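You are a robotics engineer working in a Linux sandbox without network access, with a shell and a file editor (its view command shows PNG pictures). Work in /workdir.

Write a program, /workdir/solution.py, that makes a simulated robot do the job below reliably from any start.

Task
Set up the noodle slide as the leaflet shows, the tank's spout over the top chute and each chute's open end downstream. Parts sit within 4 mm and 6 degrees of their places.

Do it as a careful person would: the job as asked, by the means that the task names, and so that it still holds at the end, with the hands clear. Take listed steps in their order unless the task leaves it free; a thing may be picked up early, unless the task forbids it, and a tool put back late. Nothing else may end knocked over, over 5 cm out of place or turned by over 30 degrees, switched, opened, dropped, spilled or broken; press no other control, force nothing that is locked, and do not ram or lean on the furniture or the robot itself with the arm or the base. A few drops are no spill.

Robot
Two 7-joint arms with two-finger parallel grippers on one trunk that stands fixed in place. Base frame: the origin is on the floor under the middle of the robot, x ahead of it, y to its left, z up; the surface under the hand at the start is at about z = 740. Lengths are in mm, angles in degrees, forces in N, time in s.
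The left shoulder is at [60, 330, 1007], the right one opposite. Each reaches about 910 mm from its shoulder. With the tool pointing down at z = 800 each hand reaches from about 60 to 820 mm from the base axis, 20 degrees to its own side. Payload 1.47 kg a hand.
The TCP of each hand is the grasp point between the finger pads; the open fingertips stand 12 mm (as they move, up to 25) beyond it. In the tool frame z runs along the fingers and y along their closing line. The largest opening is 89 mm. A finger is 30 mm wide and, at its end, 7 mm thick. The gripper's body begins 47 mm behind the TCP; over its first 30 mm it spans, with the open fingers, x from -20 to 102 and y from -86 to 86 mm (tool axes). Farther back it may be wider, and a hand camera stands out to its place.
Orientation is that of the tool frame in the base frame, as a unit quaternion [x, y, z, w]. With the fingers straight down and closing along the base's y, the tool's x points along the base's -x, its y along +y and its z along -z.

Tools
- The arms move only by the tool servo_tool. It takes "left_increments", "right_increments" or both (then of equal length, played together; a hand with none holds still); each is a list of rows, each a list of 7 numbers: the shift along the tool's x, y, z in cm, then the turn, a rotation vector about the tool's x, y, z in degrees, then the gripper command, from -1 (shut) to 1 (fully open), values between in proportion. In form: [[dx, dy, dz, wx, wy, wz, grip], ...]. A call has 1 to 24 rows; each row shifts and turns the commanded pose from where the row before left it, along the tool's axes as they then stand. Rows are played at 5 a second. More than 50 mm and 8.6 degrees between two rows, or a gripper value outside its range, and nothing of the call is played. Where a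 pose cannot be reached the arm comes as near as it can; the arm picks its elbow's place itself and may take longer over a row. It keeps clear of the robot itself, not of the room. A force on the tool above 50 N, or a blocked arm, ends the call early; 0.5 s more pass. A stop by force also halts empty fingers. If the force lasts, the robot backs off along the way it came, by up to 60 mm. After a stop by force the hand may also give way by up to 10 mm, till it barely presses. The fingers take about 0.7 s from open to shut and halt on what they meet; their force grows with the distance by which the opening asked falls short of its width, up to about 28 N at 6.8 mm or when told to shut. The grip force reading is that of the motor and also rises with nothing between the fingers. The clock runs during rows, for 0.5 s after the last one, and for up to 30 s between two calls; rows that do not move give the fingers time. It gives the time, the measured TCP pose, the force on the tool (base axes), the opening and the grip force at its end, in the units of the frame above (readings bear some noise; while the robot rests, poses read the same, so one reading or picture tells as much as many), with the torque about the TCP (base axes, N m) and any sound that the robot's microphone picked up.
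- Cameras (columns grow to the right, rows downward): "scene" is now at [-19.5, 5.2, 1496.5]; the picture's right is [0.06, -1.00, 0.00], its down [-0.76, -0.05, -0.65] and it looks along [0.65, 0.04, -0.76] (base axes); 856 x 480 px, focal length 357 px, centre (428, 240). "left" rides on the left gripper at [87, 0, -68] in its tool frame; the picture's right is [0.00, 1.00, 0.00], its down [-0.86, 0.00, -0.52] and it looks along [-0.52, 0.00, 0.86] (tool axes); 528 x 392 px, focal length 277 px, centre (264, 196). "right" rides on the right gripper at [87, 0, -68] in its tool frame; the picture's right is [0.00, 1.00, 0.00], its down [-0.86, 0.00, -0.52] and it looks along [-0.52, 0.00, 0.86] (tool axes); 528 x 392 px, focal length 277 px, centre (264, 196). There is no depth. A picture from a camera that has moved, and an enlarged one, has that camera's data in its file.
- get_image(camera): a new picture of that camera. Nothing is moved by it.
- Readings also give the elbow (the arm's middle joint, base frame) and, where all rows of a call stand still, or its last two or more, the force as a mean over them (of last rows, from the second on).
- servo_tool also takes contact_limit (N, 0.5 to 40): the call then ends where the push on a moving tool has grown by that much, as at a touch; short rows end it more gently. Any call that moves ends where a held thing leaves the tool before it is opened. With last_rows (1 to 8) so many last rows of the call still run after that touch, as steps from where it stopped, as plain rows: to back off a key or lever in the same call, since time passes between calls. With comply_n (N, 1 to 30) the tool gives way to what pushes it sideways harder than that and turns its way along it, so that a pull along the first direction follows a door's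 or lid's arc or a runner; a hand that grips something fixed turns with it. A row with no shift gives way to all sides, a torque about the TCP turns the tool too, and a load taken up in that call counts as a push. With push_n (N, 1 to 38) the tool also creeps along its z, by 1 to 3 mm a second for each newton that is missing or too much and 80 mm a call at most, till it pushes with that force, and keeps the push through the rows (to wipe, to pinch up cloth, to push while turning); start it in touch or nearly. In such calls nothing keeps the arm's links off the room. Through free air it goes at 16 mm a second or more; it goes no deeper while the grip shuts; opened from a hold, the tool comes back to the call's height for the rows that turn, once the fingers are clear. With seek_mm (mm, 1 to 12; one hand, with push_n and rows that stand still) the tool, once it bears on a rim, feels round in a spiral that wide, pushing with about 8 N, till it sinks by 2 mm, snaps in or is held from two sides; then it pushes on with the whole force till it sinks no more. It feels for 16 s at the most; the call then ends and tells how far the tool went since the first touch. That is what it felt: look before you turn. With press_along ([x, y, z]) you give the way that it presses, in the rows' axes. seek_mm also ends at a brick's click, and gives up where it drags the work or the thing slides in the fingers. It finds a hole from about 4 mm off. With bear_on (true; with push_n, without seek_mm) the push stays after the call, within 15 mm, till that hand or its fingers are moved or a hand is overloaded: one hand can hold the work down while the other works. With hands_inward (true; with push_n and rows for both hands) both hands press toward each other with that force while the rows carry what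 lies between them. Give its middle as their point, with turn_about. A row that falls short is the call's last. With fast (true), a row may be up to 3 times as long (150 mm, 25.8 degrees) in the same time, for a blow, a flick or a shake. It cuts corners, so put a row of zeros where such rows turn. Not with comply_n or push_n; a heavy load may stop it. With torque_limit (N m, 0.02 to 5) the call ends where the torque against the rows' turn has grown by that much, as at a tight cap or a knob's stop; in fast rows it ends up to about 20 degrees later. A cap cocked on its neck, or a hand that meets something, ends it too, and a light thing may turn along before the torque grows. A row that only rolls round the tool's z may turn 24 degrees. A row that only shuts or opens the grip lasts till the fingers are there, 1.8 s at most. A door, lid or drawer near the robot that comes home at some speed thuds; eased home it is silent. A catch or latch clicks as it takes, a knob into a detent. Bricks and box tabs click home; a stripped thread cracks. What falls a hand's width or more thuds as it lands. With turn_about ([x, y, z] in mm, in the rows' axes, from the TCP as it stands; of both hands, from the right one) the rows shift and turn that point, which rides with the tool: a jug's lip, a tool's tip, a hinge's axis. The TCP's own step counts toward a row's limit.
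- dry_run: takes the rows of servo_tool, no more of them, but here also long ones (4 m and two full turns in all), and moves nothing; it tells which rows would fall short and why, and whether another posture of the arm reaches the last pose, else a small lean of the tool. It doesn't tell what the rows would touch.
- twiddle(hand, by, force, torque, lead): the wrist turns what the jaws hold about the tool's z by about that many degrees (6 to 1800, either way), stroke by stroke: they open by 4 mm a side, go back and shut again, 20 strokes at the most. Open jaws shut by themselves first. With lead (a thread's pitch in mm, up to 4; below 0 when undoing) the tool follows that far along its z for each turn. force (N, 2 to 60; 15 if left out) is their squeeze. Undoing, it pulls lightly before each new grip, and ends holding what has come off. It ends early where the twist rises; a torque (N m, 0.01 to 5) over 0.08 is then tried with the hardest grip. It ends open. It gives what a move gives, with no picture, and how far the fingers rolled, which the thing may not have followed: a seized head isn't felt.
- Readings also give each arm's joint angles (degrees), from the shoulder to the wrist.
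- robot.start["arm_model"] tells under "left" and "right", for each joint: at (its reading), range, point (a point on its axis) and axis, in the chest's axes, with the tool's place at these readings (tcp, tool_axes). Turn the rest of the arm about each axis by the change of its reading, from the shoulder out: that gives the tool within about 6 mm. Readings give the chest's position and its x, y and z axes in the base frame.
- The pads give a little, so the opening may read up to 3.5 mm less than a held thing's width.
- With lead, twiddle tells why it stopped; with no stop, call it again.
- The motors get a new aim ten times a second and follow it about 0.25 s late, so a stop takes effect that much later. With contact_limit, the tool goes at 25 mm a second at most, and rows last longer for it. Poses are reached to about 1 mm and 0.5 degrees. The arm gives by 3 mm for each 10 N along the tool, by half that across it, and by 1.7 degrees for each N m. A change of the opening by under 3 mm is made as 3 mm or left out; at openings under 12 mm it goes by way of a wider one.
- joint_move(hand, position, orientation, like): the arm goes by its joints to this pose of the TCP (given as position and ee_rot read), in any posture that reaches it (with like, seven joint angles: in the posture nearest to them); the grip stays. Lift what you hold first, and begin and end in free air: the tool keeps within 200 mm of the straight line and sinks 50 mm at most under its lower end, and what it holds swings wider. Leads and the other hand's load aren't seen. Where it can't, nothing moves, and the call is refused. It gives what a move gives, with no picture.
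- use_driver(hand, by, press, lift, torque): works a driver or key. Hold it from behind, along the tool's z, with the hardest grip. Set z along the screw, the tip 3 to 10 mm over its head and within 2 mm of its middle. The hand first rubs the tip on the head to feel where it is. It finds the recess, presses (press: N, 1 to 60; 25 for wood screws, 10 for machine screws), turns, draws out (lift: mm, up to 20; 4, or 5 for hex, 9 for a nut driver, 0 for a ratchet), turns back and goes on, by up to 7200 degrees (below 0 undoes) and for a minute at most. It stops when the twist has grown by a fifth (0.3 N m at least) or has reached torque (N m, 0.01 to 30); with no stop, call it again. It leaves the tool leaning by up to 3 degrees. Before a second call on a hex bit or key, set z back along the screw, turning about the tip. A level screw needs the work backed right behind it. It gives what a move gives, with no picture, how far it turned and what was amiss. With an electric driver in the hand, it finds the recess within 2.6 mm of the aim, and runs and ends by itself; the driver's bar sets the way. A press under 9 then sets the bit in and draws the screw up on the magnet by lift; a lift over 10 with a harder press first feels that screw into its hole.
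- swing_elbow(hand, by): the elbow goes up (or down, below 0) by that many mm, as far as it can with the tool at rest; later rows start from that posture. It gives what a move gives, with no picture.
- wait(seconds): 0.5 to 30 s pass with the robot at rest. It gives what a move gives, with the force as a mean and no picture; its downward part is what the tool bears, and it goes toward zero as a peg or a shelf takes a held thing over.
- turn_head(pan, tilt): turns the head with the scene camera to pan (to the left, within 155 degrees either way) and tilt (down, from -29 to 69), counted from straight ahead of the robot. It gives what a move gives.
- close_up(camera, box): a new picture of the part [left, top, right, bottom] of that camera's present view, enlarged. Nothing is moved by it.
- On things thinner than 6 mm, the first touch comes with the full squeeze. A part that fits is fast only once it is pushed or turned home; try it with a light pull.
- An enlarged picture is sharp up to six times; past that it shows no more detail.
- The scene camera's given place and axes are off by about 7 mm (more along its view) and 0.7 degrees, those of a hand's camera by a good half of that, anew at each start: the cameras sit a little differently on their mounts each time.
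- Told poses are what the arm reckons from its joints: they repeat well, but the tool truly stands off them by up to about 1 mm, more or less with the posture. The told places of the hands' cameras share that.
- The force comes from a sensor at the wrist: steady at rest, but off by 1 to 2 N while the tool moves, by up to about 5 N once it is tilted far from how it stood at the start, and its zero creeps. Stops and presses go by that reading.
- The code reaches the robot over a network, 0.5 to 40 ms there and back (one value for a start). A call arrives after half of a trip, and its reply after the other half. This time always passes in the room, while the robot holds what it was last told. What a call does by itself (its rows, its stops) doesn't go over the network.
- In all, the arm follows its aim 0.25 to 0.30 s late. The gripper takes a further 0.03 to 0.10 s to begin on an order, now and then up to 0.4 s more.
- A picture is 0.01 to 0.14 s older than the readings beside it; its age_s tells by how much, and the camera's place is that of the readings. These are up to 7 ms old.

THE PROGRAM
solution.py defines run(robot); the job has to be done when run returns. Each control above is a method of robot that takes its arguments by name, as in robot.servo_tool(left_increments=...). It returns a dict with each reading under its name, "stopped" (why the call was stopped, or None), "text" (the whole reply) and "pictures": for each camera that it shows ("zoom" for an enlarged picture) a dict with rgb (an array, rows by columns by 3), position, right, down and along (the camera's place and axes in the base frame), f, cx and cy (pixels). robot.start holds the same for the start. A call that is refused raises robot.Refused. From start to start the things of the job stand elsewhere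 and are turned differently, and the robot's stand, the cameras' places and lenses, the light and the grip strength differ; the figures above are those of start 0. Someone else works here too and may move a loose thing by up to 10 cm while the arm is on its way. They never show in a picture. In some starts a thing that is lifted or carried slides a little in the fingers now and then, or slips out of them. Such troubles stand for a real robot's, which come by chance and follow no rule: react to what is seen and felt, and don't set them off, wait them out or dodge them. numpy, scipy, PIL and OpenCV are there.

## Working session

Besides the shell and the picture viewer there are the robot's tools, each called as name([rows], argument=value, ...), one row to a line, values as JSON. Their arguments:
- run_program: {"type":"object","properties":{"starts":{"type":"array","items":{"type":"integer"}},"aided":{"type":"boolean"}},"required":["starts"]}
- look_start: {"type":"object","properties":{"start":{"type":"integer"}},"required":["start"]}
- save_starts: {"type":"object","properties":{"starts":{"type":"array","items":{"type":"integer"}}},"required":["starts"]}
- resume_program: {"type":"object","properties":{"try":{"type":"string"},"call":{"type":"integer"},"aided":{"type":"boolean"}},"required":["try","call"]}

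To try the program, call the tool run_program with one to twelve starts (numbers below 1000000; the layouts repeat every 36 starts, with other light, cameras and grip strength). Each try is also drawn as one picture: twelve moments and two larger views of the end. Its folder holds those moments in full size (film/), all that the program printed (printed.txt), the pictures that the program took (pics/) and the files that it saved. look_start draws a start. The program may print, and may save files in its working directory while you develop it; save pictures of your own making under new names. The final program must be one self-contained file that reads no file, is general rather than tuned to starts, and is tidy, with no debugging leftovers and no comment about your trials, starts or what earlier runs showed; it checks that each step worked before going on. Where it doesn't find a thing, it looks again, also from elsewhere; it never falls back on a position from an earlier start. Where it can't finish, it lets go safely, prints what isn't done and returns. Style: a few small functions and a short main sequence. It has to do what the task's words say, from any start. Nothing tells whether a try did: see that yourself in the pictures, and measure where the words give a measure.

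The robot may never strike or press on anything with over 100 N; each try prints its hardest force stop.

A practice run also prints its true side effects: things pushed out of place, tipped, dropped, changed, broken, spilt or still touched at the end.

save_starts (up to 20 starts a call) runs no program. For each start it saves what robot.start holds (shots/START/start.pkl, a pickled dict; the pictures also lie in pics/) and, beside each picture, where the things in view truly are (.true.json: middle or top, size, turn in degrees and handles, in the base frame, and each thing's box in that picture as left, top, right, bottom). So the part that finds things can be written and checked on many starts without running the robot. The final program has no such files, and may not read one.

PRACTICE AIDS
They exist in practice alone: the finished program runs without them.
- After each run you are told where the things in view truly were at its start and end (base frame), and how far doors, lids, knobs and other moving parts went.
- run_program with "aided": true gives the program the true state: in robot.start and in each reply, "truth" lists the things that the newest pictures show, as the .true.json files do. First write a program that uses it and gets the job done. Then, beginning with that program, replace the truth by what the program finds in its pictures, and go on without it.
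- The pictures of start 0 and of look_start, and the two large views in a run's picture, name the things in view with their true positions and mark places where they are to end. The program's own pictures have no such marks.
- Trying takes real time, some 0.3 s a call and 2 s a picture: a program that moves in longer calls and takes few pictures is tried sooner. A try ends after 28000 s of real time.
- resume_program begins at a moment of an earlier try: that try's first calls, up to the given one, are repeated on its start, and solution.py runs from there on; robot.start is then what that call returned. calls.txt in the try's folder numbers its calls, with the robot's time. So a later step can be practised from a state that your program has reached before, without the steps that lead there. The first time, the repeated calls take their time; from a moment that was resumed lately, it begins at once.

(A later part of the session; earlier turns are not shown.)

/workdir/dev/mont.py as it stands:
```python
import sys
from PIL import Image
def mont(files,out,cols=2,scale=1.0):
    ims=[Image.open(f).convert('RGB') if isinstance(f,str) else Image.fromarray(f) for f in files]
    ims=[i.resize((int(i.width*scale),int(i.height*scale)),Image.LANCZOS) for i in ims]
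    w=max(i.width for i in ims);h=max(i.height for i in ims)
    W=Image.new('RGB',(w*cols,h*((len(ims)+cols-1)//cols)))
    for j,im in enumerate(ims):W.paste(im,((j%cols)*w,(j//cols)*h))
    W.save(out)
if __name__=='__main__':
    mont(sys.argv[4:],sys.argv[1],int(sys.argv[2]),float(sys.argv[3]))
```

```bash
cd /workdir; cat dev/p5*.py
```

```text
# ---------------------------------------------------------------- knowing the table

FIXTURES = [BOARD, LEAFLET, RACK, TIN]
SEARCH_ORDER = [*FIXTURES, LONG_CHUTE, SHORT_CHUTE, PAIL, STRAINER, CUP, *list(POSTS.values())[::-1], TANK, LID]
LOOKOUTS = [("right", 750, -280), ("left", 720, 480), ("right", 470, -380), ("left", 450, 520), ("left", 750, 100),
            ("right", 400, 0)]


def overlaps(thing, others):
    return np.mean(Room(others).distance(apply(thing.pose, thing.kind.spots[:, :3]), table=False) < 2) > 0.4


def resting(thing, shift):
    """The freedom of a thing that rests and may be off sideways by about that much."""
    if tilt(thing.pose) > 4:
        return shift, shift, 2, 2, 2, shift / 2
    return shift, shift, 0.5, 0, 0, shift / 2 * bool(thing.kind.period)


def tumbles(kind):
    """The turns about its middle in which a dropped part may lie or lean."""
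    if kind in (LONG_CHUTE, SHORT_CHUTE):
        angles = product(range(0, 360, 5), (0, -10, 10), (0, -20, 20), [0])
    elif kind in POSTS.values():
        angles = product(range(0, 360, 6), (90, 80, 100, 68, 112), [0], [0])
    else:
        angles = product(range(0, 360, 15), (15, 30, 88), [0], range(0, kind.period or 1, 45))
    return [frame((0, 0, 0), yaw, pitch, roll) @ frame((0, 0, -kind.height / 2), spin) for yaw, pitch, roll, spin in angles]


def misplacement(thing, pose):
    """How far, in mm and in degrees, the thing is from that pose."""
    axes = (2, 0) if thing.kind.period else (2,)
    return (norm(thing.middle - Thing(thing.kind, pose).middle),
            max(angle_between(thing.pose[:3, axis], pose[:3, axis]) for axis in axes))


class Bench:
    """The robot, and what it knows of the things on the table."""

    def __init__(self, robot):
        self.robot, self.things, self.failures = robot, [], []
        self.arms = {side: Arm(robot, side) for side in ("left", "right")}
        self.camera = Camera("scene", (0.7, 0.7, 0.5, 0, 0, 0.1))
        self.camera.balance(robot.start["pictures"]["scene"])
        self.overview = None
        self.ground = []  # points where things have stood, so there is table between them

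    def all(self, kind):
        return [thing for thing in self.things if thing.kind is kind]

    def others(self, thing):
        return [other for other in self.things if other is not thing]

    @property
    def board(self):
        return self.all(BOARD)[0]

    def missing(self, kind):
        return max(sum(place.kind is kind for place in PLACES), 1) - len(self.all(kind))

    def occupant(self, place):
        """The part that sits in this place, if any."""
        for thing, board in product(self.all(place.kind), self.all(BOARD)):
            shift, turn = misplacement(thing, board.pose @ place.pose)
            if shift < 3.3 and turn < 4:
                return thing
        return None

    def seat(self, place):
        """The place's pose, following the parts that it rests on."""
        pose = self.board.pose @ place.pose
        for support in filter(self.occupant, place.on):
            top = (0, 0, support.kind.height)
            off = apply(self.occupant(support).pose, top) - apply(self.board.pose @ support.pose, top)
            pose = frame(off * (1, 1, 0) / len(place.on)) @ pose
        return pose

    def anchors(self, thing):
        """The board and the posts in it, by which a picture of this thing can be set right."""
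        posts = [self.occupant(place) for place in PLACES if place.kind in POSTS.values()]
        return [self.board, *(post for post in posts if post and post is not thing and norm(post.middle - thing.middle) < 160)]

    def close_up(self, point, zoom=1000):
        """A part of the scene camera's view, with zoom as its focal length."""
        half = self.overview.size / 2 * self.overview.focal / zoom
        centre = np.clip(self.overview.project(np.array(point, float)), half, self.overview.size - half)
        reply = self.robot.close_up(camera="scene", box=np.r_[centre - half, centre + half].astype(int).tolist())
        return View(reply["pictures"]["zoom"], self.camera, np.vstack([arm.shadow() for arm in self.arms.values()]))

    def tiles(self):
        return [self.close_up((x, y, z)) for (x, z), y in product(((430, TABLE), (780, 840)), (-390, 60, 510))]

    def park(self):
        for arm in self.arms.values():
            arm.park(Room(self.things))

    def lookouts(self):
        """Pictures by the hands' cameras, one place after another."""
        for side, x, y in LOOKOUTS:
            arm = self.use(self.arms[side])
            yield arm.look_from(arm.facing(np.array((x, y, TABLE)), pitch=25) @ frame((130, 0, -290)), Room(self.things))

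    def use(self, arm):
        """Gets the other arm out of the way, and this one out of an awkward posture."""
        for other in self.arms.values():
            if other is not arm or abs(arm.reading("joint angles")[2]) > 80:
                other.park(Room(self.things))
        return arm

    def find_board(self):
        """The board as the head's camera shows it."""
        loose, turns = (20, 20, 10, 1, 1, 5), [frame(yaw=yaw) for yaw in range(0, 360, 4)]
        for view in chain([self.overview], self.lookouts()):
            for pose in guesses(view, BOARD, turns, grid(300, 500, 8, (600, 60, TABLE)), 4):
                seen = refit([view], Thing(BOARD, pose), [], loose)
                seen = refit([self.close_up(seen.middle, 1300)], seen, [], loose)
                if seen.support > 0.65:
                    return seen
        raise Trouble("the board is not to be found")

    def calibrate_hands(self):
        """Learns how the hands' cameras sit on their mounts by turning each over the board."""
        board = self.board
        views = [self.use(arm).look_from(arm.facing(board.middle + (-20, 30 * arm.sign, 0), yaw * arm.sign), Room(self.things))
                 for arm in self.arms.values() for yaw in (110, 0, -110)]

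        def place(x, match):
            own = x[6:15] if match.view.camera.name == "left" else x[15:24]
            return board.pose @ nudge(x[:6]), frame(own[6:]) @ match.view.told @ nudge(own[:6])

        freedom = (15, 15, 0, 0, 0, 2, *(4, 4, 4, 0.4, 0.4, 0.4, 0.7, 0.7, 0.7) * 2)
        x = solve(matches_for(views, board, []), place, freedom, (25, 16, 10, 6, 3, 2, 1.2))
        board.pose = board.pose @ nudge(x[:6])
        self.arms["left"].camera.error, self.arms["right"].camera.error = nudge(x[6:12]), nudge(x[15:21])

    def get_ready(self):
        """Clears the view, finds the board and sets the three cameras right by it."""
        for arm in self.arms.values():
            arm.unfold()
        self.robot.turn_head(pan=0, tilt=50)
        self.overview = View(self.robot.get_image(camera="scene")["pictures"]["scene"], self.camera)
        seen = self.find_board()
        self.things = [Thing(BOARD, frame((*seen.pose[:2, 3], TABLE), heading(seen.pose[:3, 0])))]
        self.search(LEAFLET, [self.overview], [self.overview])
        self.calibrate_hands()
        self.camera.error = inv(self.overview.told) @ self.board.pose @ inv(seen.pose) @ self.overview.told
        self.things = [self.board]

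    def footholds(self, step):
        """Free points all over the table; on the board and in the rack where they lie over those."""
        points = grid(420, 760, step, (650, 60, TABLE))
        for thing in self.things:
            near = np.flatnonzero(abs(points[:, :2] - thing.pose[:2, 3]).max(1) < thing.kind.radius)
            inside = near[Room([thing]).distance(points[near] * (1, 1, 0) + (0, 0, TABLE + 22), table=False) < 4]
            if thing.kind in (BOARD, RACK):
                points[inside, 2] += BOARD_TOP if thing.kind is BOARD else 6
            else:
                points = np.delete(points, inside, axis=0)
        return points

    def standing(self, kind, view):
        """Guesses for a thing that stands upright."""
        turns = [frame(yaw=yaw) for yaw in range(0, kind.period or 1, 6)]
        step, gap = (4, 3) if kind.radius < 50 else (6, 5)
        for pose in guesses(view, kind, turns, self.footholds(step), 8 if kind.period else 5, self.things, gap):
            if kind in (LONG_CHUTE, SHORT_CHUTE):
                fine = [frame(yaw=heading(pose[:3, 0]) + yaw + flip) for yaw in range(-6, 7, 2) for flip in (0, 180)]
                yield from guesses(view, kind, fine, np.float32(apply(pose, grid(45, 7.5, 2.5))), 2, gap=2.5)
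            else:
                yield pose

    def fallen(self, kind, view):
        """Guesses for a part that lies or leans, on the table or on something."""
        turns = tumbles(kind)
        depths = np.array([-apply(turn, kind.skin)[:, 2].min() for turn in turns])
        for level in depths.min() + np.array([0, 12, 24, 40, 60]):
            possible = [turn for turn, depth in zip(turns, depths) if depth < level + 6]
            yield from guesses(view, kind, possible, grid(420, 760, 5, (650, 60, TABLE + level)), 2, self.things, 3)

    def search(self, kind, views, fresh, fallen=False):
        """Looks for missing things of this kind in the fresh pictures, and judges them by all."""
        freedom = (8, 8, 6, 6, 6, 6) if fallen else (8, 8, 0.3, 0, 0, 5 * bool(kind.period))
        while self.missing(kind):
            poses = [pose for view in fresh for pose in (self.fallen if fallen else self.standing)(kind, view)]
            poses += [board.pose @ place.pose for board in self.all(BOARD) for place in PLACES if place.kind is kind]
            found = [refit(views, Thing(kind, pose), self.things, freedom, (12, 8, 4, 2, 1.2)[not fallen:])
                     for pose in poses if not overlaps(Thing(kind, pose), self.things)]
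            best = max((thing for thing in found if not overlaps(thing, self.things)), key=lambda t: t.certainty, default=None)
            if best is None or best.certainty < (0.3 if kind in FIXTURES else 0.45):
                return
            self.things.append(best)

    def check(self, views):
        """Forgets the things that are no longer where they were; one that bears another is judged by that."""
        places = {self.occupant(place): place for place in PLACES}
        for thing in sorted(self.things, key=lambda thing: -thing.pose[2, 3]):
            if any(places.get(thing) in place.on for part, place in places.items() if part in self.things):
                continue
            seen = refit(views, thing, self.others(thing), resting(thing, 4), (5, 3, 2, 1.2))
            if seen.in_sight >= 40 and seen.likeness < 0.25:
                self.things.remove(thing)
            elif seen.certainty > 0.5 and norm(seen.middle - thing.middle) > 3.5:
                thing.pose = seen.pose

    def survey(self, views=()):
        """Brings the knowledge of the table up to date, looking from further places while a part is missing."""
        self.park()
        tiles = self.tiles()
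        views = [*tiles, *views]
        self.check(tiles)
        for fresh in chain([views[:]], ([view] for view in self.lookouts())):
            views += [view for view in fresh if view not in views]
            for kind in filter(self.missing, SEARCH_ORDER):
                self.search(kind, views, fresh)
            if not any(self.missing(kind) for kind in SEARCH_ORDER if kind is not TIN):
                break
        for view, kind in product(views, GRIPS):
            self.search(kind, views, [view], fallen=True)
        if not self.all(BOARD):
            raise Trouble("the board is not to be found")
        self.ground += [thing.pose[:2, 3] for thing in self.things]
```

```bash
cd /workdir; cat dev/p6*.py; cat dev/devlog.py dev/ed.py dev/pecks.py dev/fv.py
```

```text
# ---------------------------------------------------------------- choosing the next move

def options(bench, thing, instead_of):
    return {arm: ways(arm, thing, bench.others(instead_of), bench.failures) for arm in bench.arms.values()}


def free_spots(bench, thing, near):
    """Poses on the table, among the other things, where the thing could be set down; the nearest first."""
    hull, room = cv2.convexHull(np.float32(bench.ground)), Room(bench.others(thing))
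    points = [p for p in grid(300, 600, 40, (550, 0, TABLE)) if cv2.pointPolygonTest(hull, p[:2].tolist(), True) > 0]
    poses = (frame(p, yaw) for p in sorted(points, key=lambda p: norm(p[:2] - near[:2]))
             for yaw in range(0, thing.kind.period or 1, 90))
    skin = thinned(thing.kind.skin, 150) * (1, 1, 0)
    return (pose for pose in poses if min(room.distance(apply(pose, skin) + (0, 0, z), table=False).min() for z in (10, 60)) > 30)


def choose(bench, step):
    """The best move for a step: straight to a place or, if no arm can do that well, to a spot on the way."""
    placed = [bench.occupant(place) for place in PLACES]
    open_places = [place for place in step if not bench.occupant(place)]
    takes = {thing: options(bench, thing, thing) for kind in {place.kind for place in open_places}
             for thing in bench.all(kind) if thing not in placed}
    pairs = [(thing, place, options(bench, Thing(place.kind, bench.seat(place)), thing))
             for place in open_places for thing in takes if thing.kind is place.kind]
    if not pairs:
        raise Trouble(f"no {open_places[0].kind.name} is to be found")
    moves = [join(thing, takes[thing], leaves, bench.seat(place), place.sink) for thing, place, leaves in pairs]
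    for move, (_, place, _) in zip(moves, pairs):
        move.cost += 6 * open_places.index(place)
    best = min(moves, key=lambda move: move.cost)
    for thing, place, leaves in pairs[:2] if best.cost > 100 else []:
        for pose in islice(free_spots(bench, thing, (400, 0)), 0, 48, 3):
            between = options(bench, Thing(thing.kind, pose), thing)
            move = join(thing, takes[thing], between, pose, 0)
            move.cost += join(thing, between, leaves, pose, 0).cost + 30
            best = min(best, move, key=lambda move: move.cost)
    if not np.isfinite(best.cost):
        raise Trouble(f"no hand can bring the {best.thing.kind.name} to its place")
    return best


# ---------------------------------------------------------------- moving a part

SHADE = 0.35  # how much light may be left under the hand


def follow_thing(bench, arm, thing, freedom, least):
    """Fits a resting thing anew in the hand's picture, where it must show with the least likeness."""
    seen = refit([arm.look(SHADE)], thing, bench.others(thing), resting(thing, freedom))
    doubts = sum(norm(thing.middle - failed[:3, 3]) < 130 for failed in bench.failures)
    if seen.in_sight >= 12 and seen.likeness < least / (1 + doubts):
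        bench.things.remove(thing)
        raise Trouble(f"the {thing.kind.name} is not where it was")
    if norm(seen.middle - thing.middle) > 3 * freedom:
        bench.things.remove(thing)
        raise Trouble(f"the {thing.kind.name} has moved")
    if seen.likeness > 0.3:
        thing.pose = seen.pose


def take(bench, move):
    """Takes the thing and lifts it clear."""
    arm, thing, grip = bench.use(move.arm), move.thing, GRIPS[move.thing.kind]
    hold = inv(thing.pose) @ move.take
    arm.open_to(grip.opening)
    arm.travel(raised(move.take, HOVER), Room(bench.things))
    follow_thing(bench, arm, thing, 6, 0.33)
    arm.move([raised(thing.pose @ hold, 48), thing.pose @ hold], step=10, contact_limit=6)
    follow_thing(bench, arm, thing, 2, 0.15)
    if abs((inv(arm.pose) @ thing.pose @ hold)[1, 3]) > 1:
        arm.move([thing.pose @ hold] * 2, step=5)
    arm.open_to(0)
    if abs(arm.opening - grip.width) > 4.5:
        arm.open_to(grip.opening)
        raise Trouble(f"the fingers did not close on the {thing.kind.name}")
    arm.load, arm.held = thing, inv(arm.pose) @ thing.pose
    arm.move([raised(arm.pose, 32)], step=10)


def both_views(bench, arm, thing):
    """Pictures of the thing by the hand's camera and by the head's."""
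    return [arm.look(SHADE), bench.close_up(thing.middle, 1400 if thing.kind.radius > 70 else 1800)]


def fit_load(views, thing, hand, others, anchors):
    """The held thing fitted to the pictures; it may have slid down, or swung between the pads."""
    by_rim = thing.kind in (PAIL, STRAINER)

    def fit(slide, swing, freedom):
        start = Thing(thing.kind, raised(hand, -slide) @ frame(pitch=swing) @ inv(hand) @ thing.pose)
        return refit(views, start, others, freedom, (6, 4, 3, 2, 1.2), hand, anchors)

    tight = (1.5, 1.5, 2, 4, 2, 1.5) if by_rim else (2, 0.7, 2, 0.4, 1, 0.6)
    seen, slid = fit(0, 0, tight), fit(6, 0, tight)
    seen = slid if slid.likeness > seen.likeness + 0.04 else seen
    for slide, swing in product((3, 13, 24), (0, 7, -7, 15, -15, 25, -25, 38, -38)):
        if seen.likeness > 0.5:
            break
        other = fit(slide, swing, (3, 2, 3, 5, 4, 2) if by_rim else (3, 0.8, 3, 1, 4, 1))
        seen = other if other.likeness > max(seen.likeness + 0.1, 0.4) else seen
    return seen


def measure_load(bench, arm):
    """Finds how the thing now sits in the fingers, and where the hand is over the board."""
    thing, arm.error = arm.load, np.eye(4)
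    thing.pose = arm.pose @ arm.held
    views = both_views(bench, arm, thing)
    if not arm.holding:
        raise Trouble(f"the {thing.kind.name} slipped out")
    seen = fit_load(views, thing, arm.pose, bench.others(thing), bench.anchors(thing))
    if seen.likeness < 0.12:
        raise Trouble(f"the {thing.kind.name} is not seen in the hand")
    arm.error = seen.shift
    thing.pose, arm.held = seen.pose, inv(arm.pose) @ seen.pose


def carry(bench, arm, goal, height):
    """Brings the load to that height over its goal; returns the goal, turned as suits the hand if it is round."""
    thing, others = arm.load, bench.others(arm.load)
    (pose,), (cost,) = ways(arm, Thing(thing.kind, goal), others, held=arm.held)
    if not np.isfinite(cost):
        raise Trouble(f"the {thing.kind.name} cannot be set down as it is held")
    arm.travel(raised(pose, height), Room(others), apply(arm.held, thing.kind.skin), 20)
    return pose @ arm.held


def line_up(bench, arm, goal, height):
    """Holds the load straight over its goal, as the pictures show it."""
    for _ in range(5):
        measure_load(bench, arm)
        shift, turn = misplacement(arm.load, raised(goal, height))
        if shift > 15 or turn > 10:
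            goal = carry(bench, arm, goal, height)
            continue
        arm.settle(raised(goal, height))
        if shift < 2 and turn < 1.5:
            break
    return goal


def seat(bench, arm, goal, sink):
    """Lowers the load till it rests at its goal; where it catches on a rim, lifts it and aims a little aside."""
    thing, goal = arm.load, carry(bench, arm, goal, sink + 12)
    for attempt in range(8):
        goal = line_up(bench, arm, goal, sink + 6)
        aim = frame(apply(frame(yaw=137 * attempt), (0.45 * max(attempt - 1, 0), 0, 0))) @ goal @ inv(arm.held)
        arm.follow([raised(aim, sink + 4), raised(aim, -4)], step=2.2, contact_limit=5)
        if not arm.holding:
            raise Trouble(f"the {thing.kind.name} slipped out")
        thing.pose = arm.pose @ arm.held
        if thing.pose[2, 3] - goal[2, 3] < (sink / 2 or 12):
            return
        arm.move([raised(arm.pose, goal[2, 3] + sink + 6 - thing.pose[2, 3])], step=10)
    raise Trouble(f"the {thing.kind.name} does not go into its seat")


def let_go(arm):
    arm.open_to(GRIPS[arm.load.kind].opening)
    arm.load, arm.error = None, np.eye(4)
    arm.rise()


def transfer(bench, move):
    arm, thing = move.arm, move.thing
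    take(bench, move)
    measure_load(bench, arm)
    seat(bench, arm, move.goal, move.sink)
    let_go(arm)
    freedom = (2, 2, 2, 2, 2, 2 * bool(thing.kind.period))
    seen = refit(both_views(bench, arm, thing), thing, bench.others(thing), freedom, (5, 3, 2, 1.2), anchors=bench.anchors(thing))
    if seen.likeness < 0.3:
        bench.things.remove(thing)
        raise Trouble(f"the {thing.kind.name} did not stay")
    thing.pose = seen.pose


def free_hand(bench, arm):
    """Sets down on the table whatever the hand still holds, and draws the hand up."""
    thing = arm.load
    if thing and arm.holding:
        spots = islice(free_spots(bench, thing, arm.pose[:3, 3]), 60)
        spots = (pose for pose in spots if ways(arm, Thing(thing.kind, pose), bench.others(thing), held=arm.held)[1][0] < 60)
        with suppress(Trouble, StopIteration):
            seat(bench, arm, next(spots), 0)
            return let_go(arm)
    if thing and arm.holding:
        arm.follow([raised(arm.pose, TABLE - arm.pose[2, 3])], step=5, contact_limit=4)
    if thing:
        bench.things.remove(thing)
        return let_go(arm)
    return arm.rise()


# ---------------------------------------------------------------- the job

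def next_step(bench):
    return next((step for step in STEPS if not all(map(bench.occupant, step))), None)


def build(bench):
    """Makes move after move in the leaflet's order, looking the table over after a mishap and at the end."""
    bench.survey()
    fruitless = 0
    while next_step(bench) and fruitless < 8:
        move, placed = None, len(list(filter(bench.occupant, PLACES)))
        try:
            move = choose(bench, next_step(bench))
            transfer(bench, move)
            if not next_step(bench):
                bench.survey()
        except (Trouble, bench.robot.Refused) as trouble:
            print(trouble)
            if move:
                bench.failures.append(move.take)
                free_hand(bench, move.arm)
            else:
                fruitless += 3
            bench.survey([move.arm.look()] if move else [])
        fruitless = 0 if len(list(filter(bench.occupant, PLACES))) > placed else fruitless + 1


def run(robot):
    bench = Bench(robot)
    try:
        bench.get_ready()
        build(bench)
    except (Trouble, robot.Refused) as trouble:
        print(trouble)
    with suppress(Trouble, robot.Refused):
        bench.park()
    undone = [place.kind.name for place in PLACES if not bench.occupant(place)]
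    print("Not in place: " + ", ".join(undone) if undone else "The noodle slide is set up.")


# ---- development logging (not part of the final program)
import pickle, time, traceback
np.set_printoptions(precision=2, suppress=True, linewidth=170)
_LOG = open('log.txt', 'w')
_print = print
def log(*a):
    _LOG.write(' '.join(map(str, a)) + '\n'); _LOG.flush()
def print(*a):
    log('PRINT', *a); _print(*a)
class Spy:
    def __init__(s, robot):
        s._r = robot; s.start = robot.start; s.Refused = robot.Refused; s.calls = []; s.last = robot.start; s.prev = None
    def __getattr__(s, name):
        def call(**k):
            r = getattr(s._r, name)(**k)
            s.calls.append((name, k, r))
            if 'left_position' in r:
                s.last = r
                side = k.get('hand') or ('left' if 'left_increments' in k else 'right')
                rows = k.get(side + '_increments', [])
                log('  c%d t=%.1f %s n=%d %s' % (len(s.calls), r['t'], name[:5], len(rows), side[0]), r[side + '_position'], 'q', np.round(r[side + '_joint angles']).astype(int), 'F', r[side + '_ft_force'], 'w', r[side + '_gripper_width'], {a: b for a, b in k.items() if 'incr' not in a and name == 'servo_tool'} or '', (r['stopped'] or '')[:90], r.get('sound') or '', ('TEXT '+r['text'][:400].replace('\n',' ')) if 'seek_mm' in k else '')
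            else:
                log('  c%d' % len(s.calls), name, k if name != 'dry_run' else r['text'][:300])
            if 'truth' in r:
                cur = {(t['name'], tuple(t['centre']), t['yaw'], t['tilt']) for t in r['truth']}
                if s.prev is not None and cur - s.prev: log('      T', sorted(cur - s.prev))
                s.prev = cur if s.prev is None or len(cur) >= 16 else s.prev | cur
            return r
        return call
import sys
_refit = refit
def refit(views, thing, others, freedom, *a, **k):
    r = _refit(views, thing, others, freedom, *a, **k)
    who = sys._getframe(1).f_code.co_name
    if who == 'fit': who = 'measure_load'
    if who == 'measure_load' and FITS and FITS[-1]['call'] == len(SPY.calls) and r.likeness < FITS[-1]['likeness'] + .04: return r
    if who not in ('search', '<listcomp>', '<genexpr>') and not (who == 'check' and r.likeness > .5 and norm(r.middle - thing.middle) < 2):
        ax = a[1] if len(a) > 1 else frame(thing.middle)
        FITS.append(dict(who=who, call=len(SPY.calls), kind=thing.kind.name, start=thing.pose.copy(), pose=r.pose.copy(), others=[(t.kind.name, t.pose.copy()) for t in others], views=[(v.call, v.shift.copy(), v.camera.name, v.camera.error.copy(), v.balls) for v in views], args=(freedom, a[:2]), likeness=r.likeness))
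        log('    FIT%d' % (len(FITS) - 1), who, thing.kind.name, 'sup %.2f n%d' % (r.support, r.in_sight), np.round(r.colours, 1), 'd', as_six(inv(ax) @ r.pose @ inv(thing.pose) @ ax), 'at', r.pose[:3, 3].round(1), 'tilt %.1f' % tilt(r.pose), 'sh', apply(r.shift, thing.middle).round(1) - thing.middle.round(1))
    return r
_choose = choose
def choose(bench, step):
    global BENCH
    BENCH = bench
    m = _choose(bench, step)
    STATES.append((len(SPY.calls), [(t.kind.name, t.pose) for t in bench.things], {c.name: (c.gains, c.error) for c in [bench.camera] + [a.camera for a in bench.arms.values()]}))
    log('MOVE', m.thing.kind.name, m.arm.side, 'cost %.0f' % m.cost, 'sink', m.sink, m.arm.polar(m.take).round(), m.goal[:3,3].round(1), 'cpu %.0f' % time.process_time())
    return m
STATES = []; FITS = []
_init = View.__init__
def init(self, *a):
    _init(self, *a); self.call = len(SPY.calls)
View.__init__ = init
_run = run
def run(robot):
    global SPY
    SPY = Spy(robot); t0 = time.process_time()
    try:
        _run(SPY)
    except Exception:
        log(traceback.format_exc()); _print(traceback.format_exc()[-1500:])
    finally:
        log('cpu', time.process_time() - t0)
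        pickle.dump(FITS, open('fits.pkl', 'wb'))
        pickle.dump(STATES, open('states.pkl', 'wb'))
        pickle.dump([('start', {}, robot.start)] + SPY.calls, open('log.pkl', 'wb'))
def sub(f,a,b):
    s=open(f).read();assert s.count(a)==1,(f,s.count(a),a);open(f,'w').write(s.replace(a,b))
def between(f,a,b,new):
    s=open(f).read();i=s.index(a);j=s.index(b,i) if b else len(s);open(f,'w').write(s[:i]+new+s[j:])
P1,P2,P3,P4,P5,P6='p1_shapes.py','p2_vision.py','p3_arm.py','p4_plan.py','p5_bench.py','p6_job.py'
import sys,re
for run in sys.argv[1:]:
    out=[];cur=None
    for l in open(f'/workdir/runs/{run}/log.txt'):
        if l.startswith('MOVE'):
            m=re.match(r'MOVE (.*) (left|right) cost (\S+) sink (\S+) \[(.*?)\]',l);cur=[''.join(w[0]+w[-1] for w in m[1].split()),m[2][0],int(m[3]),m[4]=='0',0,0,m[5].split()[4].rstrip('.'),''];out.append(cur)
        elif cur and "'contact_limit': 5" in l:cur[4]+=1
        elif cur and l.startswith('PRINT') and 'set up' not in l:cur[7]+='!'
    print(run[4:],' '.join(f"{'R:' if c[3] else ''}{c[0]}{'' if c[4]==1 else '*%d'%c[4]}{'(c%d p%s)'%(c[2],c[6]) if c[2]>45 else ''}{c[7]}" for c in out))
"view logged fits: python3 fv.py run n1 n2 ..."
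from t9 import *
def get(run,ns):
    F=pickle.load(open(f'/workdir/runs/{run}/fits.pkl','rb'));L=pickle.load(open(f'/workdir/runs/{run}/log.pkl','rb'))
    S=pickle.load(open(f'/workdir/runs/{run}/states.pkl','rb'));out=[]
    for n in ns:
        f=F[n];vs=[];cams={}
        for call,shift,name,err,balls in f['views']:
            c=cams.setdefault(name,Camera(name,(0.7,.7,.5,0,0,.1) if name=='scene' else (1.5,1.5,1,.2,.2,.2),S[0][2][name][0],err))
            v=View(list(L[call][2]['pictures'].values())[0],c,balls);v.shift=shift;v.call=call;v.truth=L[call][2].get('truth')
            if name!='scene':v.light=.35
            vs.append(v)
        k=KINDS[f['kind']];out.append((f,vs,Thing(k,f['start']),Thing(k,f['pose']),[Thing(KINDS[a],p) for a,p in f['others']]))
    return out
def crop2(v,t,oth,half=None,size=400,dots=True):
    half=half or max(t.kind.radius,t.kind.height/2)*1.25+10
    P=v.project(apply(t.pose,t.kind.skin));P=np.clip(P,0,v.size);c=(P.min(0)+P.max(0))/2;h=max((P.max(0)-P.min(0)).max()/2*1.2,20);K=size/2/h
    M=np.array([[K,0,size/2-K*c[0]],[0,K,size/2-K*c[1]]]);im=cv2.warpAffine((255*(v.rgb.clip(0,255)/255)**.7).astype(np.uint8),M,(size,size),flags=cv2.INTER_CUBIC)
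    if dots:
      for m in matches_for([v],t,oth):
        m.search(t.pose,v.pose,1.2);ok=m.found&(abs(m.misses(t.pose,v.pose,0))<.6+.6*m.scale)
        for p,o in zip(v.project(apply(t.pose,m.edges[:,:3])),ok):cv2.circle(im,tuple(((M@np.r_[p,1])*16).astype(int).tolist()),20,(0,255,255) if o else (255,0,255),-1,cv2.LINE_AA,4)
    return im
if __name__=='__main__':
    ims=[]
    for a in sys.argv[1:]:
        run,ns=a.split(':')
        for f,vs,t0,t1,oth in get(run,map(int,ns.split(','))):
            ims+=[crop2(v,t1,oth) for v in vs if v.pixels(t1.middle[None])[2][0]][:3]
    mont(ims,'/workdir/pics/m.png',4)
```

```bash
cd /workdir/dev; python3 pecks.py 012_start{0,2,3,4,6,7,8,9,10,11,12,13}; grep -n "MOVE short chute" -A60 ../runs/012_start8/log.txt | cut -c1-230 | head -90; cat t9.py slides.py
```

```text
start0 pl sr cp cp stpt mmpt mmpt lgpt stpt lgpt ltpt*0! ltpt*0! ltpt*0! ltpt*0! ltpt*0!!
start2 pl sr cp cp stpt stpt mmpt mmpt ltpt lgpt lgpt lgce stce lgce tk ld(c90 p38)
start3 pl sr cp cp stpt stpt mmpt mmpt lgpt lgpt ltpt*0! ltpt lgce stce*8! stce lgce tk ld(c98 p38)
start4 pl sr cp cp stpt ltpt mmpt mmpt lgpt lgpt stpt lgce stce lgce tk ld(c65 p25)
start6 pl sr cp cp stpt ltpt mmpt mmpt lgpt lgpt!!
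start7 pl sr*0! sr cp cp stpt ltpt lgpt mmpt lgpt mmpt stpt lgce stce lgce tk ld*2
start8 pl sr cp cp stpt ltpt mmpt mmpt lgpt lgpt stpt lgce stce*8! stce*0! stce lgce tk ld ld
start9 pl sr cp cp mmpt mmpt lgpt(c46 p25) stpt! stpt ltpt(c74 p55) lgpt*0(c64 p55)! lgpt*0(c64 p55)! lgpt*0(c64 p55)! lgpt*0(c64 p55)!!
start10 pl*0! pl sr cp cp stpt ltpt mmpt mmpt lgpt lgpt stpt lgce stce lgce tk ld*3 ld
start11 pl sr*0! sr cp cp stpt stpt ltpt mmpt mmpt lgpt lgpt lgce stce lgce tk ld(c74 p38)!!
start12 pl sr cp cp stpt ltpt stpt mmpt mmpt lgpt lgpt lgce*0! lgce stce R:lgce(c60 p-0) lgce tk ld ld
start13 pl sr cp cp*0! cp stpt ltpt mmpt mmpt lgpt lgpt stpt lgce stce*8! stce lgce tk ld(c74 p38)
651:MOVE short chute left cost 24 sink 10.0 [  32.  417. -220.    9.   -0.    0.] [ 479.7 -105.6  868. ] cpu 63
652-  c429 t=508.8 servo n=1 l [400.1, -9.5, 941.7] q [-10   7  56 117  -6  60 -42] F [-0.4, 0.1, 0.5] w 64.4    
653-  c430 t=509.9 servo n=3 l [400.5, -8.4, 1021.6] q [-10   1  56 107   0  73 -46] F [-0.8, 0.2, 0.3] w 64.4    
654-  c431 t=514.1 servo n=18 l [413.9, 547.7, 1020.4] q [-51 -13  18 121   4  71   6] F [-0.6, 0.1, 0.7] w 64.4    
655-  c432 t=515.6 servo n=5 l [415.4, 547.2, 857.4] q [-49   0  18 137   0  44   9] F [-0.5, -0.2, 0.3] w 64.4    
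656-  c433 t=516.6 wait n=0 r [230.3, -679.9, 1150.2] q [-40 -16 -19 102  -5  93   5] F [0.7, 0.4, -0.8] w 41.6    
657-  c434 get_image {'camera': 'left'}
658-    FIT74 follow_thing short chute sup 0.87 n85 [1.] d [-2.12  0.91 -0.73  0.    0.   -0.02] at [413.3 548.8 739.4] tilt 0.0 sh [0. 0. 0.]
659-  c435 t=520.0 servo n=8 l [413.0, 549.2, 786.2] q [-48   9  16 140  -5  31  12] F [-0.4, -0.2, 0.6] w 64.4 {'contact_limit': 6}   
660-  c436 t=521.0 wait n=0 r [230.3, -679.9, 1150.2] q [-40 -16 -19 102  -5  93   5] F [0.7, 0.3, -0.7] w 41.6    
661-  c437 get_image {'camera': 'left'}
662-    FIT75 follow_thing short chute sup 0.85 n66 [1.] d [-0.37 -0.48  0.07  0.    0.   -0.01] at [412.9 548.3 739.4] tilt 0.0 sh [0. 0. 0.]
663-  c438 t=522.5 servo n=1 l [413.0, 549.2, 786.3] q [-48   9  16 140  -5  30  12] F [-0.7, 0.0, 0.3] w 43.6    
664-      T [('short bamboo chute', (413.0, 549.0, 765.0), 41.0, 0)]
665-  c439 t=523.8 servo n=4 l [413.1, 549.1, 818.9] q [-48   4  16 139  -2  36  10] F [-0.6, -0.1, -0.1] w 43.6    
666-      T [('short bamboo chute', (413.0, 549.0, 797.0), 41.0, 1)]
667-  c440 t=524.8 wait n=0 r [230.3, -679.9, 1150.2] q [-40 -16 -19 102  -5  93   5] F [0.9, 0.2, -0.5] w 41.6    
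668-  c441 get_image {'camera': 'left'}
669-  c442 close_up {'camera': 'scene', 'box': [109, 232, 303, 341]}
670-    FIT76 measure_load short chute sup 0.76 n128 [0.9] d [ 1.93  0.74 -0.06  0.29  0.03 -0.03] at [414.3 549.  771.4] tilt 0.7 sh [ 1.3 -1.1  0.5]
671-  c443 t=526.7 servo n=6 l [411.4, 549.1, 1032.1] q [-53 -13  19 119   4  73   5] F [-0.6, 0.3, -0.5] w 43.6    
672-      T [('short bamboo chute', (411.0, 548.0, 1011.0), 41.0, 1)]
673-  c444 t=532.1 servo n=24 l [547.2, 43.0, 1032.4] q [ -9  25  51  83 -20  82 -94] F [-0.3, 0.2, 0.1] w 43.6    
674-      T [('short bamboo chute', (546.0, 43.0, 1011.0), -137.0, 0)]
675-  c445 t=533.9 servo n=6 l [477.5, -104.6, 1032.6] q [  12   37   56   69  -30   89 -119] F [-0.7, -0.1, 0.1] w 43.2    
676-      T [('short bamboo chute', (476.0, -106.0, 1011.0), 178.0, 4)]
677-  c446 t=535.1 servo n=3 l [479.1, -104.3, 933.0] q [   7   40   56   83  -34   75 -116] F [-0.6, -0.2, 0.2] w 43.2    
678-      T [('short bamboo chute', (478.0, -106.0, 912.0), 178.0, 4)]
679-  c447 t=536.1 wait n=0 r [230.3, -679.9, 1150.2] q [-40 -16 -19 102  -5  93   5] F [0.6, 0.5, -1.2] w 41.6    
680-      T [('short bamboo chute', (478.0, -105.0, 912.0), 178.0, 4)]
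681-  c448 get_image {'camera': 'left'}
682-  c449 close_up {'camera': 'scene', 'box': [368, 182, 562, 291]}
683-    FIT77 measure_load short chute sup 0.75 n92 [0.9] d [ 2.44  0.48 -0.1   0.16  0.78  0.18] at [ 474.9 -103.8  885.8] tilt 0.6 sh [ 1.2  0.6 -0.1]
684-  c450 t=537.2 servo n=2 l [482.8, -105.3, 930.8] q [   7   41   55   83  -35   74 -116] F [-0.6, 0.1, 0.2] w 43.2    
685-      T [('short bamboo chute', (482.0, -107.0, 909.0), 178.0, 4)]
686-  c451 t=538.2 servo n=2 l [482.8, -106.1, 932.0] q [   8   41   55   83  -35   75 -115] F [-0.2, 0.0, -0.1] w 43.2    
687-      T [('short bamboo chute', (482.0, -108.0, 910.0), 179.0, 4)]
688-  c452 t=539.1 servo n=2 l [483.8, -105.9, 931.3] q [   8   41   55   82  -35   75 -115] F [-0.8, 0.2, -0.1] w 43.2    
689-      T [('short bamboo chute', (483.0, -107.0, 910.0), 179.0, 3)]
690-  c453 t=540.0 servo n=2 l [482.7, -105.9, 931.1] q [   8   41   55   83  -35   74 -116] F [-0.7, 0.2, 0.1] w 43.2    
691-      T [('short bamboo chute', (482.0, -108.0, 910.0), 178.0, 4)]
692-  c454 t=541.0 wait n=0 r [230.3, -679.9, 1150.2] q [-40 -16 -19 102  -5  93   5] F [0.6, 0.5, -1.2] w 41.6    
693-      T [('short bamboo chute', (482.0, -107.0, 910.0), 178.0, 4)]
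694-  c455 get_image {'camera': 'left'}
695-  c456 close_up {'camera': 'scene', 'box': [368, 183, 562, 292]}
696-    FIT78 measure_load short chute sup 0.72 n89 [0.9] d [-1.45  0.55  0.1   0.24 -0.09  0.05] at [ 479.5 -105.9  883.9] tilt 0.3 sh [1.1 0.5 0.2]
697-  c457 t=542.2 servo n=2 l [482.8, -105.9, 931.0] q [   8   41   55   83  -35   74 -115] F [-0.7, 0.4, -0.2] w 43.2    
698-      T [('short bamboo chute', (482.0, -107.0, 909.0), 179.0, 4)]
699-  c458 t=543.1 servo n=2 l [482.9, -105.5, 931.4] q [   8   41   55   82  -35   75 -115] F [-0.4, 0.2, 0.1] w 43.2    
700-      T [('short bamboo chute', (483.0, -107.0, 910.0), 179.0, 3)]
701-  c459 t=544.1 servo n=2 l [482.9, -105.6, 931.4] q [   8   41   55   82  -35   75 -116] F [-0.5, 0.0, 0.1] w 43.2    
702-      T [('short bamboo chute', (483.0, -107.0, 910.0), 178.0, 3)]
703-  c460 t=545.0 servo n=2 l [482.7, -105.9, 931.3] q [   8   40   55   83  -35   74 -115] F [-0.4, -0.3, 0.1] w 43.2    
704-      T [('short bamboo chute', (483.0, -107.0, 910.0), 179.0, 4)]
705-  c461 t=546.7 servo n=10 l [483.2, -106.1, 925.1] q [   8   41   55   83  -35   74 -116] F [-0.1, 0.0, 0.8] w 43.2 {'contact_limit': 5} stopped in row 6 (left hand): the force on the tool changed by as much as was asked; the 
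706-      T [('short bamboo chute', (483.0, -108.0, 904.0), 178.0, 4)]
707-  c462 t=547.5 servo n=1 l [483.0, -105.7, 931.0] q [   8   41   55   83  -35   74 -116] F [-0.5, -0.2, -0.2] w 43.2    
708-      T [('short bamboo chute', (483.0, -107.0, 909.0), 178.0, 4)]
709-  c463 t=548.5 wait n=0 r [230.3, -679.9, 1150.2] q [-40 -16 -19 102  -5  93   5] F [0.6, 0.3, -1.1] w 41.6    
710-      T [('short bamboo chute', (482.0, -107.0, 910.0), 178.0, 4)]
711-  c464 get_image {'camera': 'left'}
--
832:MOVE short chute right cost 5 sink 10.0 [  24.  622. -221.   66.    0.   -0.] [ 479.7 -105.6  868. ] cpu 67
833-  c537 t=615.8 servo n=1 r [230.3, -679.9, 1150.2] q [-40 -16 -19 102  -5  93   5] F [0.9, 0.6, -0.4] w 63.6    
834-  c538 t=621.1 servo n=24 r [612.9, -127.3, 1149.7] q [ 14  36  15  37 -10 108 -60] F [0.9, 0.8, -0.9] w 63.6    
835-  c539 t=622.1 servo n=1 r [599.1, -94.5, 1149.8] q [ 17  36  17  37 -10 108 -62] F [0.7, 0.8, -0.3] w 63.6    
836-  c540 t=624.2 servo n=8 r [631.5, -78.9, 857.3] q [ 12  37  16  85 -11  60 -60] F [1.0, 0.7, 0.1] w 63.6    
837-  c541 t=625.2 wait n=0 r [630.5, -79.1, 855.6] q [ 12  37  16  85 -11  59 -60] F [0.9, 0.8, -0.8] w 63.6    
838-  c542 get_image {'camera': 'right'}
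839-    FIT90 follow_thing short chute sup 0.99 n88 [1.] d [-0.57  0.1   0.77 -0.    0.    0.38] at [629.6 -79.7 740.2] tilt 0.2 sh [0. 0. 0.]
840-  c543 t=628.5 servo n=8 r [630.2, -79.8, 787.1] q [ 12  42  15  88 -13  51 -59] F [0.6, 0.8, -0.6] w 63.6 {'contact_limit': 6}   
841-  c544 t=629.5 wait n=0 r [629.9, -79.6, 787.2] q [ 12  42  15  89 -13  50 -59] F [0.7, 0.8, -0.6] w 63.6    
842-  c545 get_image {'camera': 'right'}
843-    FIT91 follow_thing short chute sup 0.94 n88 [0.9] d [-0.34  0.14 -0.62 -0.    0.    0.02] at [629.2 -79.6 739.6] tilt 0.2 sh [0. 0. 0.]
844-  c546 t=631.2 servo n=1 r [629.8, -79.6, 787.4] q [ 12  42  15  89 -13  51 -59] F [0.7, 1.0, -0.7] w 43.6    
845-      T [('short bamboo chute', (629.0, -80.0, 765.0), -90.0, 0)]
846-  c547 t=632.5 servo n=4 r [629.7, -79.9, 818.4] q [ 12  39  16  88 -12  54 -59] F [1.1, 0.9, -1.4] w 43.6    
847-      T [('short bamboo chute', (629.0, -80.0, 796.0), -90.0, 0)]
848-  c548 t=633.5 wait n=0 r [630.1, -79.9, 818.5] q [ 12  39  16  88 -12  54 -59] F [1.2, 0.8, -1.3] w 43.6    
849-  c549 get_image {'camera': 'right'}
850-  c550 close_up {'camera': 'scene', 'box': [351, 170, 545, 279]}
851-    FIT92 measure_load short chute sup 0.79 n160 [0.9] d [ 0.48  1.61 -0.34 -0.42 -0.22  0.68] at [631.5 -79.6 771.1] tilt 0.5 sh [0.4 0.5 0.1]
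852-  c551 t=635.3 servo n=5 r [629.6, -80.8, 961.8] q [ 11  31  17  76  -9  73 -61] F [0.7, 0.6, -0.6] w 0.0  stopped in row 5 (right hand): the held thing left the tool; the commanded pose is now the  
853-      T [('short bamboo chute', (644.0, -109.0, 765.0), -95.0, 0)]
854-PRINT stopped in row 5 (right hand): the held thing left the tool; the commanded pose is now the measured one
855-  c552 t=637.0 servo n=5 r [629.7, -80.5, 1032.4] q [ 12  32  18  64  -9  85 -62] F [0.7, 0.7, -0.2] w 0.0    
856-  c553 t=638.0 wait n=0 r [629.7, -80.6, 1032.1] q [ 12  32  18  64  -9  85 -62] F [0.8, 0.9, -0.5] w 0.0    
857-  c554 get_image {'camera': 'right'}
858-  c555 t=639.5 servo n=4 r [597.0, -95.7, 1149.7] q [ 15  32  17  42 -10 106 -63] F [0.6, 0.6, -0.4] w 0.0    
859-  c556 t=644.8 servo n=24 r [255.6, -679.9, 1145.8] q [-36 -14 -21 101  -4  92   1] F [1.2, 0.5, -0.3] w 0.0    
from tl import *
KINDS={k.name:k for k in SEARCH_ORDER}
def load3(run,lo=0,hi=99999):
    V,arms,sc=load2(run,lo,hi);S=pickle.load(open(f'/workdir/runs/{run}/states.pkl','rb'))
    for c in [sc]+[a.camera for a in arms.values()]:c.error=S[0][2][c.name][1]
    return V,arms,sc,S
def things_at(S,call):
    s=[s for s in S if s[0]<=call][-1];return [Thing(KINDS[n],p) for n,p in s[1]]
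def crop(v,t,oth,half=75,draw_=True,size=300):
    c=v.project(t.middle);k=v.focal/norm(t.middle-v.pose[:3,3]);h=half*k;K=size/2/h
    M=np.array([[K,0,size/2-K*c[0]],[0,K,size/2-K*c[1]]]);im=cv2.warpAffine(v.rgb.clip(0,255).astype(np.uint8),M,(size,size),flags=cv2.INTER_CUBIC)
    if draw_:
      for m in matches_for([v],t,oth):
        for p in v.project(apply(t.pose,m.edges[:,:3])):cv2.circle(im,tuple(((M@np.r_[p,1])*16).astype(int).tolist()),16,(255,0,255),-1,cv2.LINE_AA,4)
    return im
if __name__=="__main__":
    V,arms,sc,S=load3('009_start0')
    out=[]
    for v in V:
        if S[1][0]<v.call<S[3][0] and v.truth:
            t=[t for t in v.truth if t['name']=='woven strainer']
            if not t:continue
            t=t[0];th=Thing(STRAINER,frame(np.array(t['centre'])-(0,0,20)))
            print(v.call,v.camera.name,t['centre'],t['tilt'])
            out.append(crop(v,th,[],80,size=400))
    mont(out[:16],'/workdir/pics/m.png',4)
"true slides of held things, and things moved by others"
from tl import *
import re
def run_(run):
    L=pickle.load(open(f'/workdir/runs/{run}/log.pkl','rb'));arms={n:Arm(FakeRobot(L[0][2]),n) for n in('left','right')}
    moves=[];last=L[0][2];held={};n=0
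    for i,(name,k,r) in enumerate(L):
        if 'left_position' in r:last=r
        for s,a in arms.items():
            a.reply=last;rows=k.get(s+'_increments')
            if rows:a.grip=rows[-1][6]
            if a.grip!=-1:held.pop(s,None);continue
            if 'truth' not in r:continue
            T=[t for t in r['truth'] if t['name'] in NAMES and t['name']!='noodle slide board']
            if s not in held:
                T=[t for t in T if abs(GRIPS[NAMES[t['name']]].width-a.opening)<4.5 and norm(np.array(t['centre'][:2])-a.pose[:2,3])<60 and -110<t['centre'][2]-a.pose[2,3]<20]
                if not T:continue
                t=min(T,key=lambda t:norm(np.array(t['centre'][:2])-a.pose[:2,3]));n+=1
                held[s]=[t['name'],apply(inv(a.pose),t['centre']),a.pose[2,:3].copy(),i]
                continue
            nm,loc,up,i0=held[s];T=[t for t in T if t['name']==nm]
            if not T:continue
            t=min(T,key=lambda t:norm(apply(inv(a.pose),t['centre'])-loc));now=apply(inv(a.pose),t['centre']);exp=tilt(frame()) +angle_between(a.pose[:3,:3]@up,np.eye(3)[2])
            if norm(now-loc)>2.5 and (norm(now-loc)<60 or a.opening<3):
                print(run,'c%d(+%d)'%(i,i-i0),name[:5],nm,'d_tool',(now-loc).round(1),'tilt',t['tilt'],'exp %.0f'%exp,'w',a.opening,(r.get('stopped') or '')[:70]);held[s][1]=now
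    print(run,n,'holds')
for r in sys.argv[1:]:run_(r)
```

```bash
cd /workdir/dev; cat tl.py | head -50; cat t20.py; cat t21.py
```

```text
"test helpers"
import pickle,json,glob,time,sys
import numpy as np,cv2
np.set_printoptions(precision=2,suppress=True,linewidth=170)
from mont import mont
for f in sorted(glob.glob('/workdir/dev/p[0-9]_*.py')):exec(compile(open(f).read(),f,'exec'),globals())
NAMES={'noodle slide board':BOARD,'short bamboo post':POSTS['white'],'medium bamboo post':POSTS['yellow'],'long bamboo post':POSTS['red'],'longest bamboo post':POSTS['black'],'long bamboo chute':LONG_CHUTE,'short bamboo chute':SHORT_CHUTE,'catch pail':PAIL,'woven strainer':STRAINER,'dipping cup':CUP,'bamboo water tank':TANK,'tank lid':LID}
def true_things(tr):
    out=[]
    for t in tr:
        if t['name'] not in NAMES:continue
        k=NAMES[t['name']];T=frame([*t['centre'][:2],t['foot_top_z'][0]],t['yaw'])
        if k is TANK:T=T@frame((-17.5,0,0))
        out.append(Thing(k,T))
    return out
def start_truth(st):
    th={}
    for c in ['scene','left','right']:
        for t in json.load(open(f'/workdir/shots/{st}/pics/000_{c}.true.json'))['things']:th[(t['name'],tuple(t['centre']))]=t
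    return true_things(th.values())
def load(run,st):
    L=pickle.load(open(f'/workdir/runs/{run}/log.pkl','rb'));S=pickle.load(open(f'/workdir/shots/{st}/start.pkl','rb'))
    cams={n:Camera(n) for n in('scene','left','right')}
    for n,c in cams.items():c.balance(S['pictures'][n])
    V=[];last=S
    for n,k,r in L:
        if 'left_position' in r:last=r
        if n in('get_image','close_up'):
            v=View(list(r['pictures'].values())[0],cams[k['camera']]);v.reply=last;V.append(v)
    return V,cams
def draw(v,things,others=(),k=1):
    im=cv2.resize(v.rgb.clip(0,255).astype(np.uint8),None,fx=k,fy=k,interpolation=cv2.INTER_CUBIC)
    for t in things:
        for m in matches_for([v],t,[o for o in list(things)+list(others) if o is not t]):
            for p in v.project(apply(t.pose,m.edges[:,:3])):cv2.circle(im,tuple((((p+.5)*k-.5)*16).astype(int).tolist()),18,(255,0,255),-1,cv2.LINE_AA,4)
    return im

class FakeRobot:
    def __init__(s,start):s.start=start
def load2(run,lo=0,hi=99999):
    L=pickle.load(open(f'/workdir/runs/{run}/log.pkl','rb'));S=L[0][2]
    arms={n:Arm(FakeRobot(S),n) for n in('left','right')};sc=Camera('scene',(0.7, 0.7, 0.5, 0, 0, 0.1));sc.balance(S['pictures']['scene'])
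    V=[];last=S
    for i,(n,k,r) in enumerate(L):
        if 'left_position' in r:last=r
        if n in('get_image','close_up') and lo<=i<=hi:
            for a in arms.values():a.reply=last
            c=k['camera'];pic=list(r['pictures'].values())[0]
            if c=='scene':v=View(pic,sc,np.vstack([a.shadow() for a in arms.values()]))
            else:a=arms[c];v=View(pic,a.camera,a.balls(a.pose[None],a.opening)[0])
from t19 import *
C=cases();C=[c for c in C if norm(c[5][:2]-[o for o in c[7] if o.kind is BOARD][0].middle[:2])<200]
bench(C[:],['pail','strainer'],(2,2,2,5,4,2),(9,6,4,3,2,1.2),True)
from tl import *
def P(r,s):
    T=frame(r[s+'_position']);T[:3,:3]=Rotation.from_quat(r[s+'_ee_rot']).as_matrix();return T
D=[]
for st in range(6):
    L=pickle.load(open(f'/workdir/runs/010_start{st}/log.pkl','rb'));last=L[0][2];prev=None
    for i,(n,k,r) in enumerate(L[1:],1):
        if n=='servo_tool':
            s='left' if 'left_increments' in k else 'right';rows=np.array(k[s+'_increments']);a=P(last,s);c=a
            for w in rows:c=c@nudge(w[:6]*(10,10,10,1,1,1))
            b=P(r,s);d=c[:3,3]-a[:3,3];e=b[:3,3]-c[:3,3];er=as_six(b@inv(c))[3:]
            if not r['stopped'] and len(k)==1:
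                D.append(np.r_[st,i,len(rows),norm(d),d,e,er,(prev if prev is not None else np.zeros(6)),as_six(c@inv(a))[3:]])
            prev=np.r_[e,er]
        if 'left_position' in r:last=r
    del L
D=np.array(D);np.save('D.npy',D)
for lo,hi in((0,.01),(.01,.5),(.5,1),(1,2),(2,5),(5,20),(20,100),(100,999)):
    m=(D[:,3]>=lo)&(D[:,3]<hi);d=D[m]
    print(lo,hi,m.sum(),'mean e',d[:,7:10].mean(0),'sd',d[:,7:10].std(0),'rot sd',d[:,10:13].std(0),'e along d %.2f'%np.mean((d[:,7:10]*unit(d[:,4:7])).sum(1)),'corr prev',np.array([np.corrcoef(d[:,7+j],d[:,13+j])[0,1] for j in range(6)]))
print(D[(D[:,0]==1)&(D[:,1]>260)&(D[:,1]<295)][:,[1,2,4,5,6,7,8,9,10,11,12]])
```

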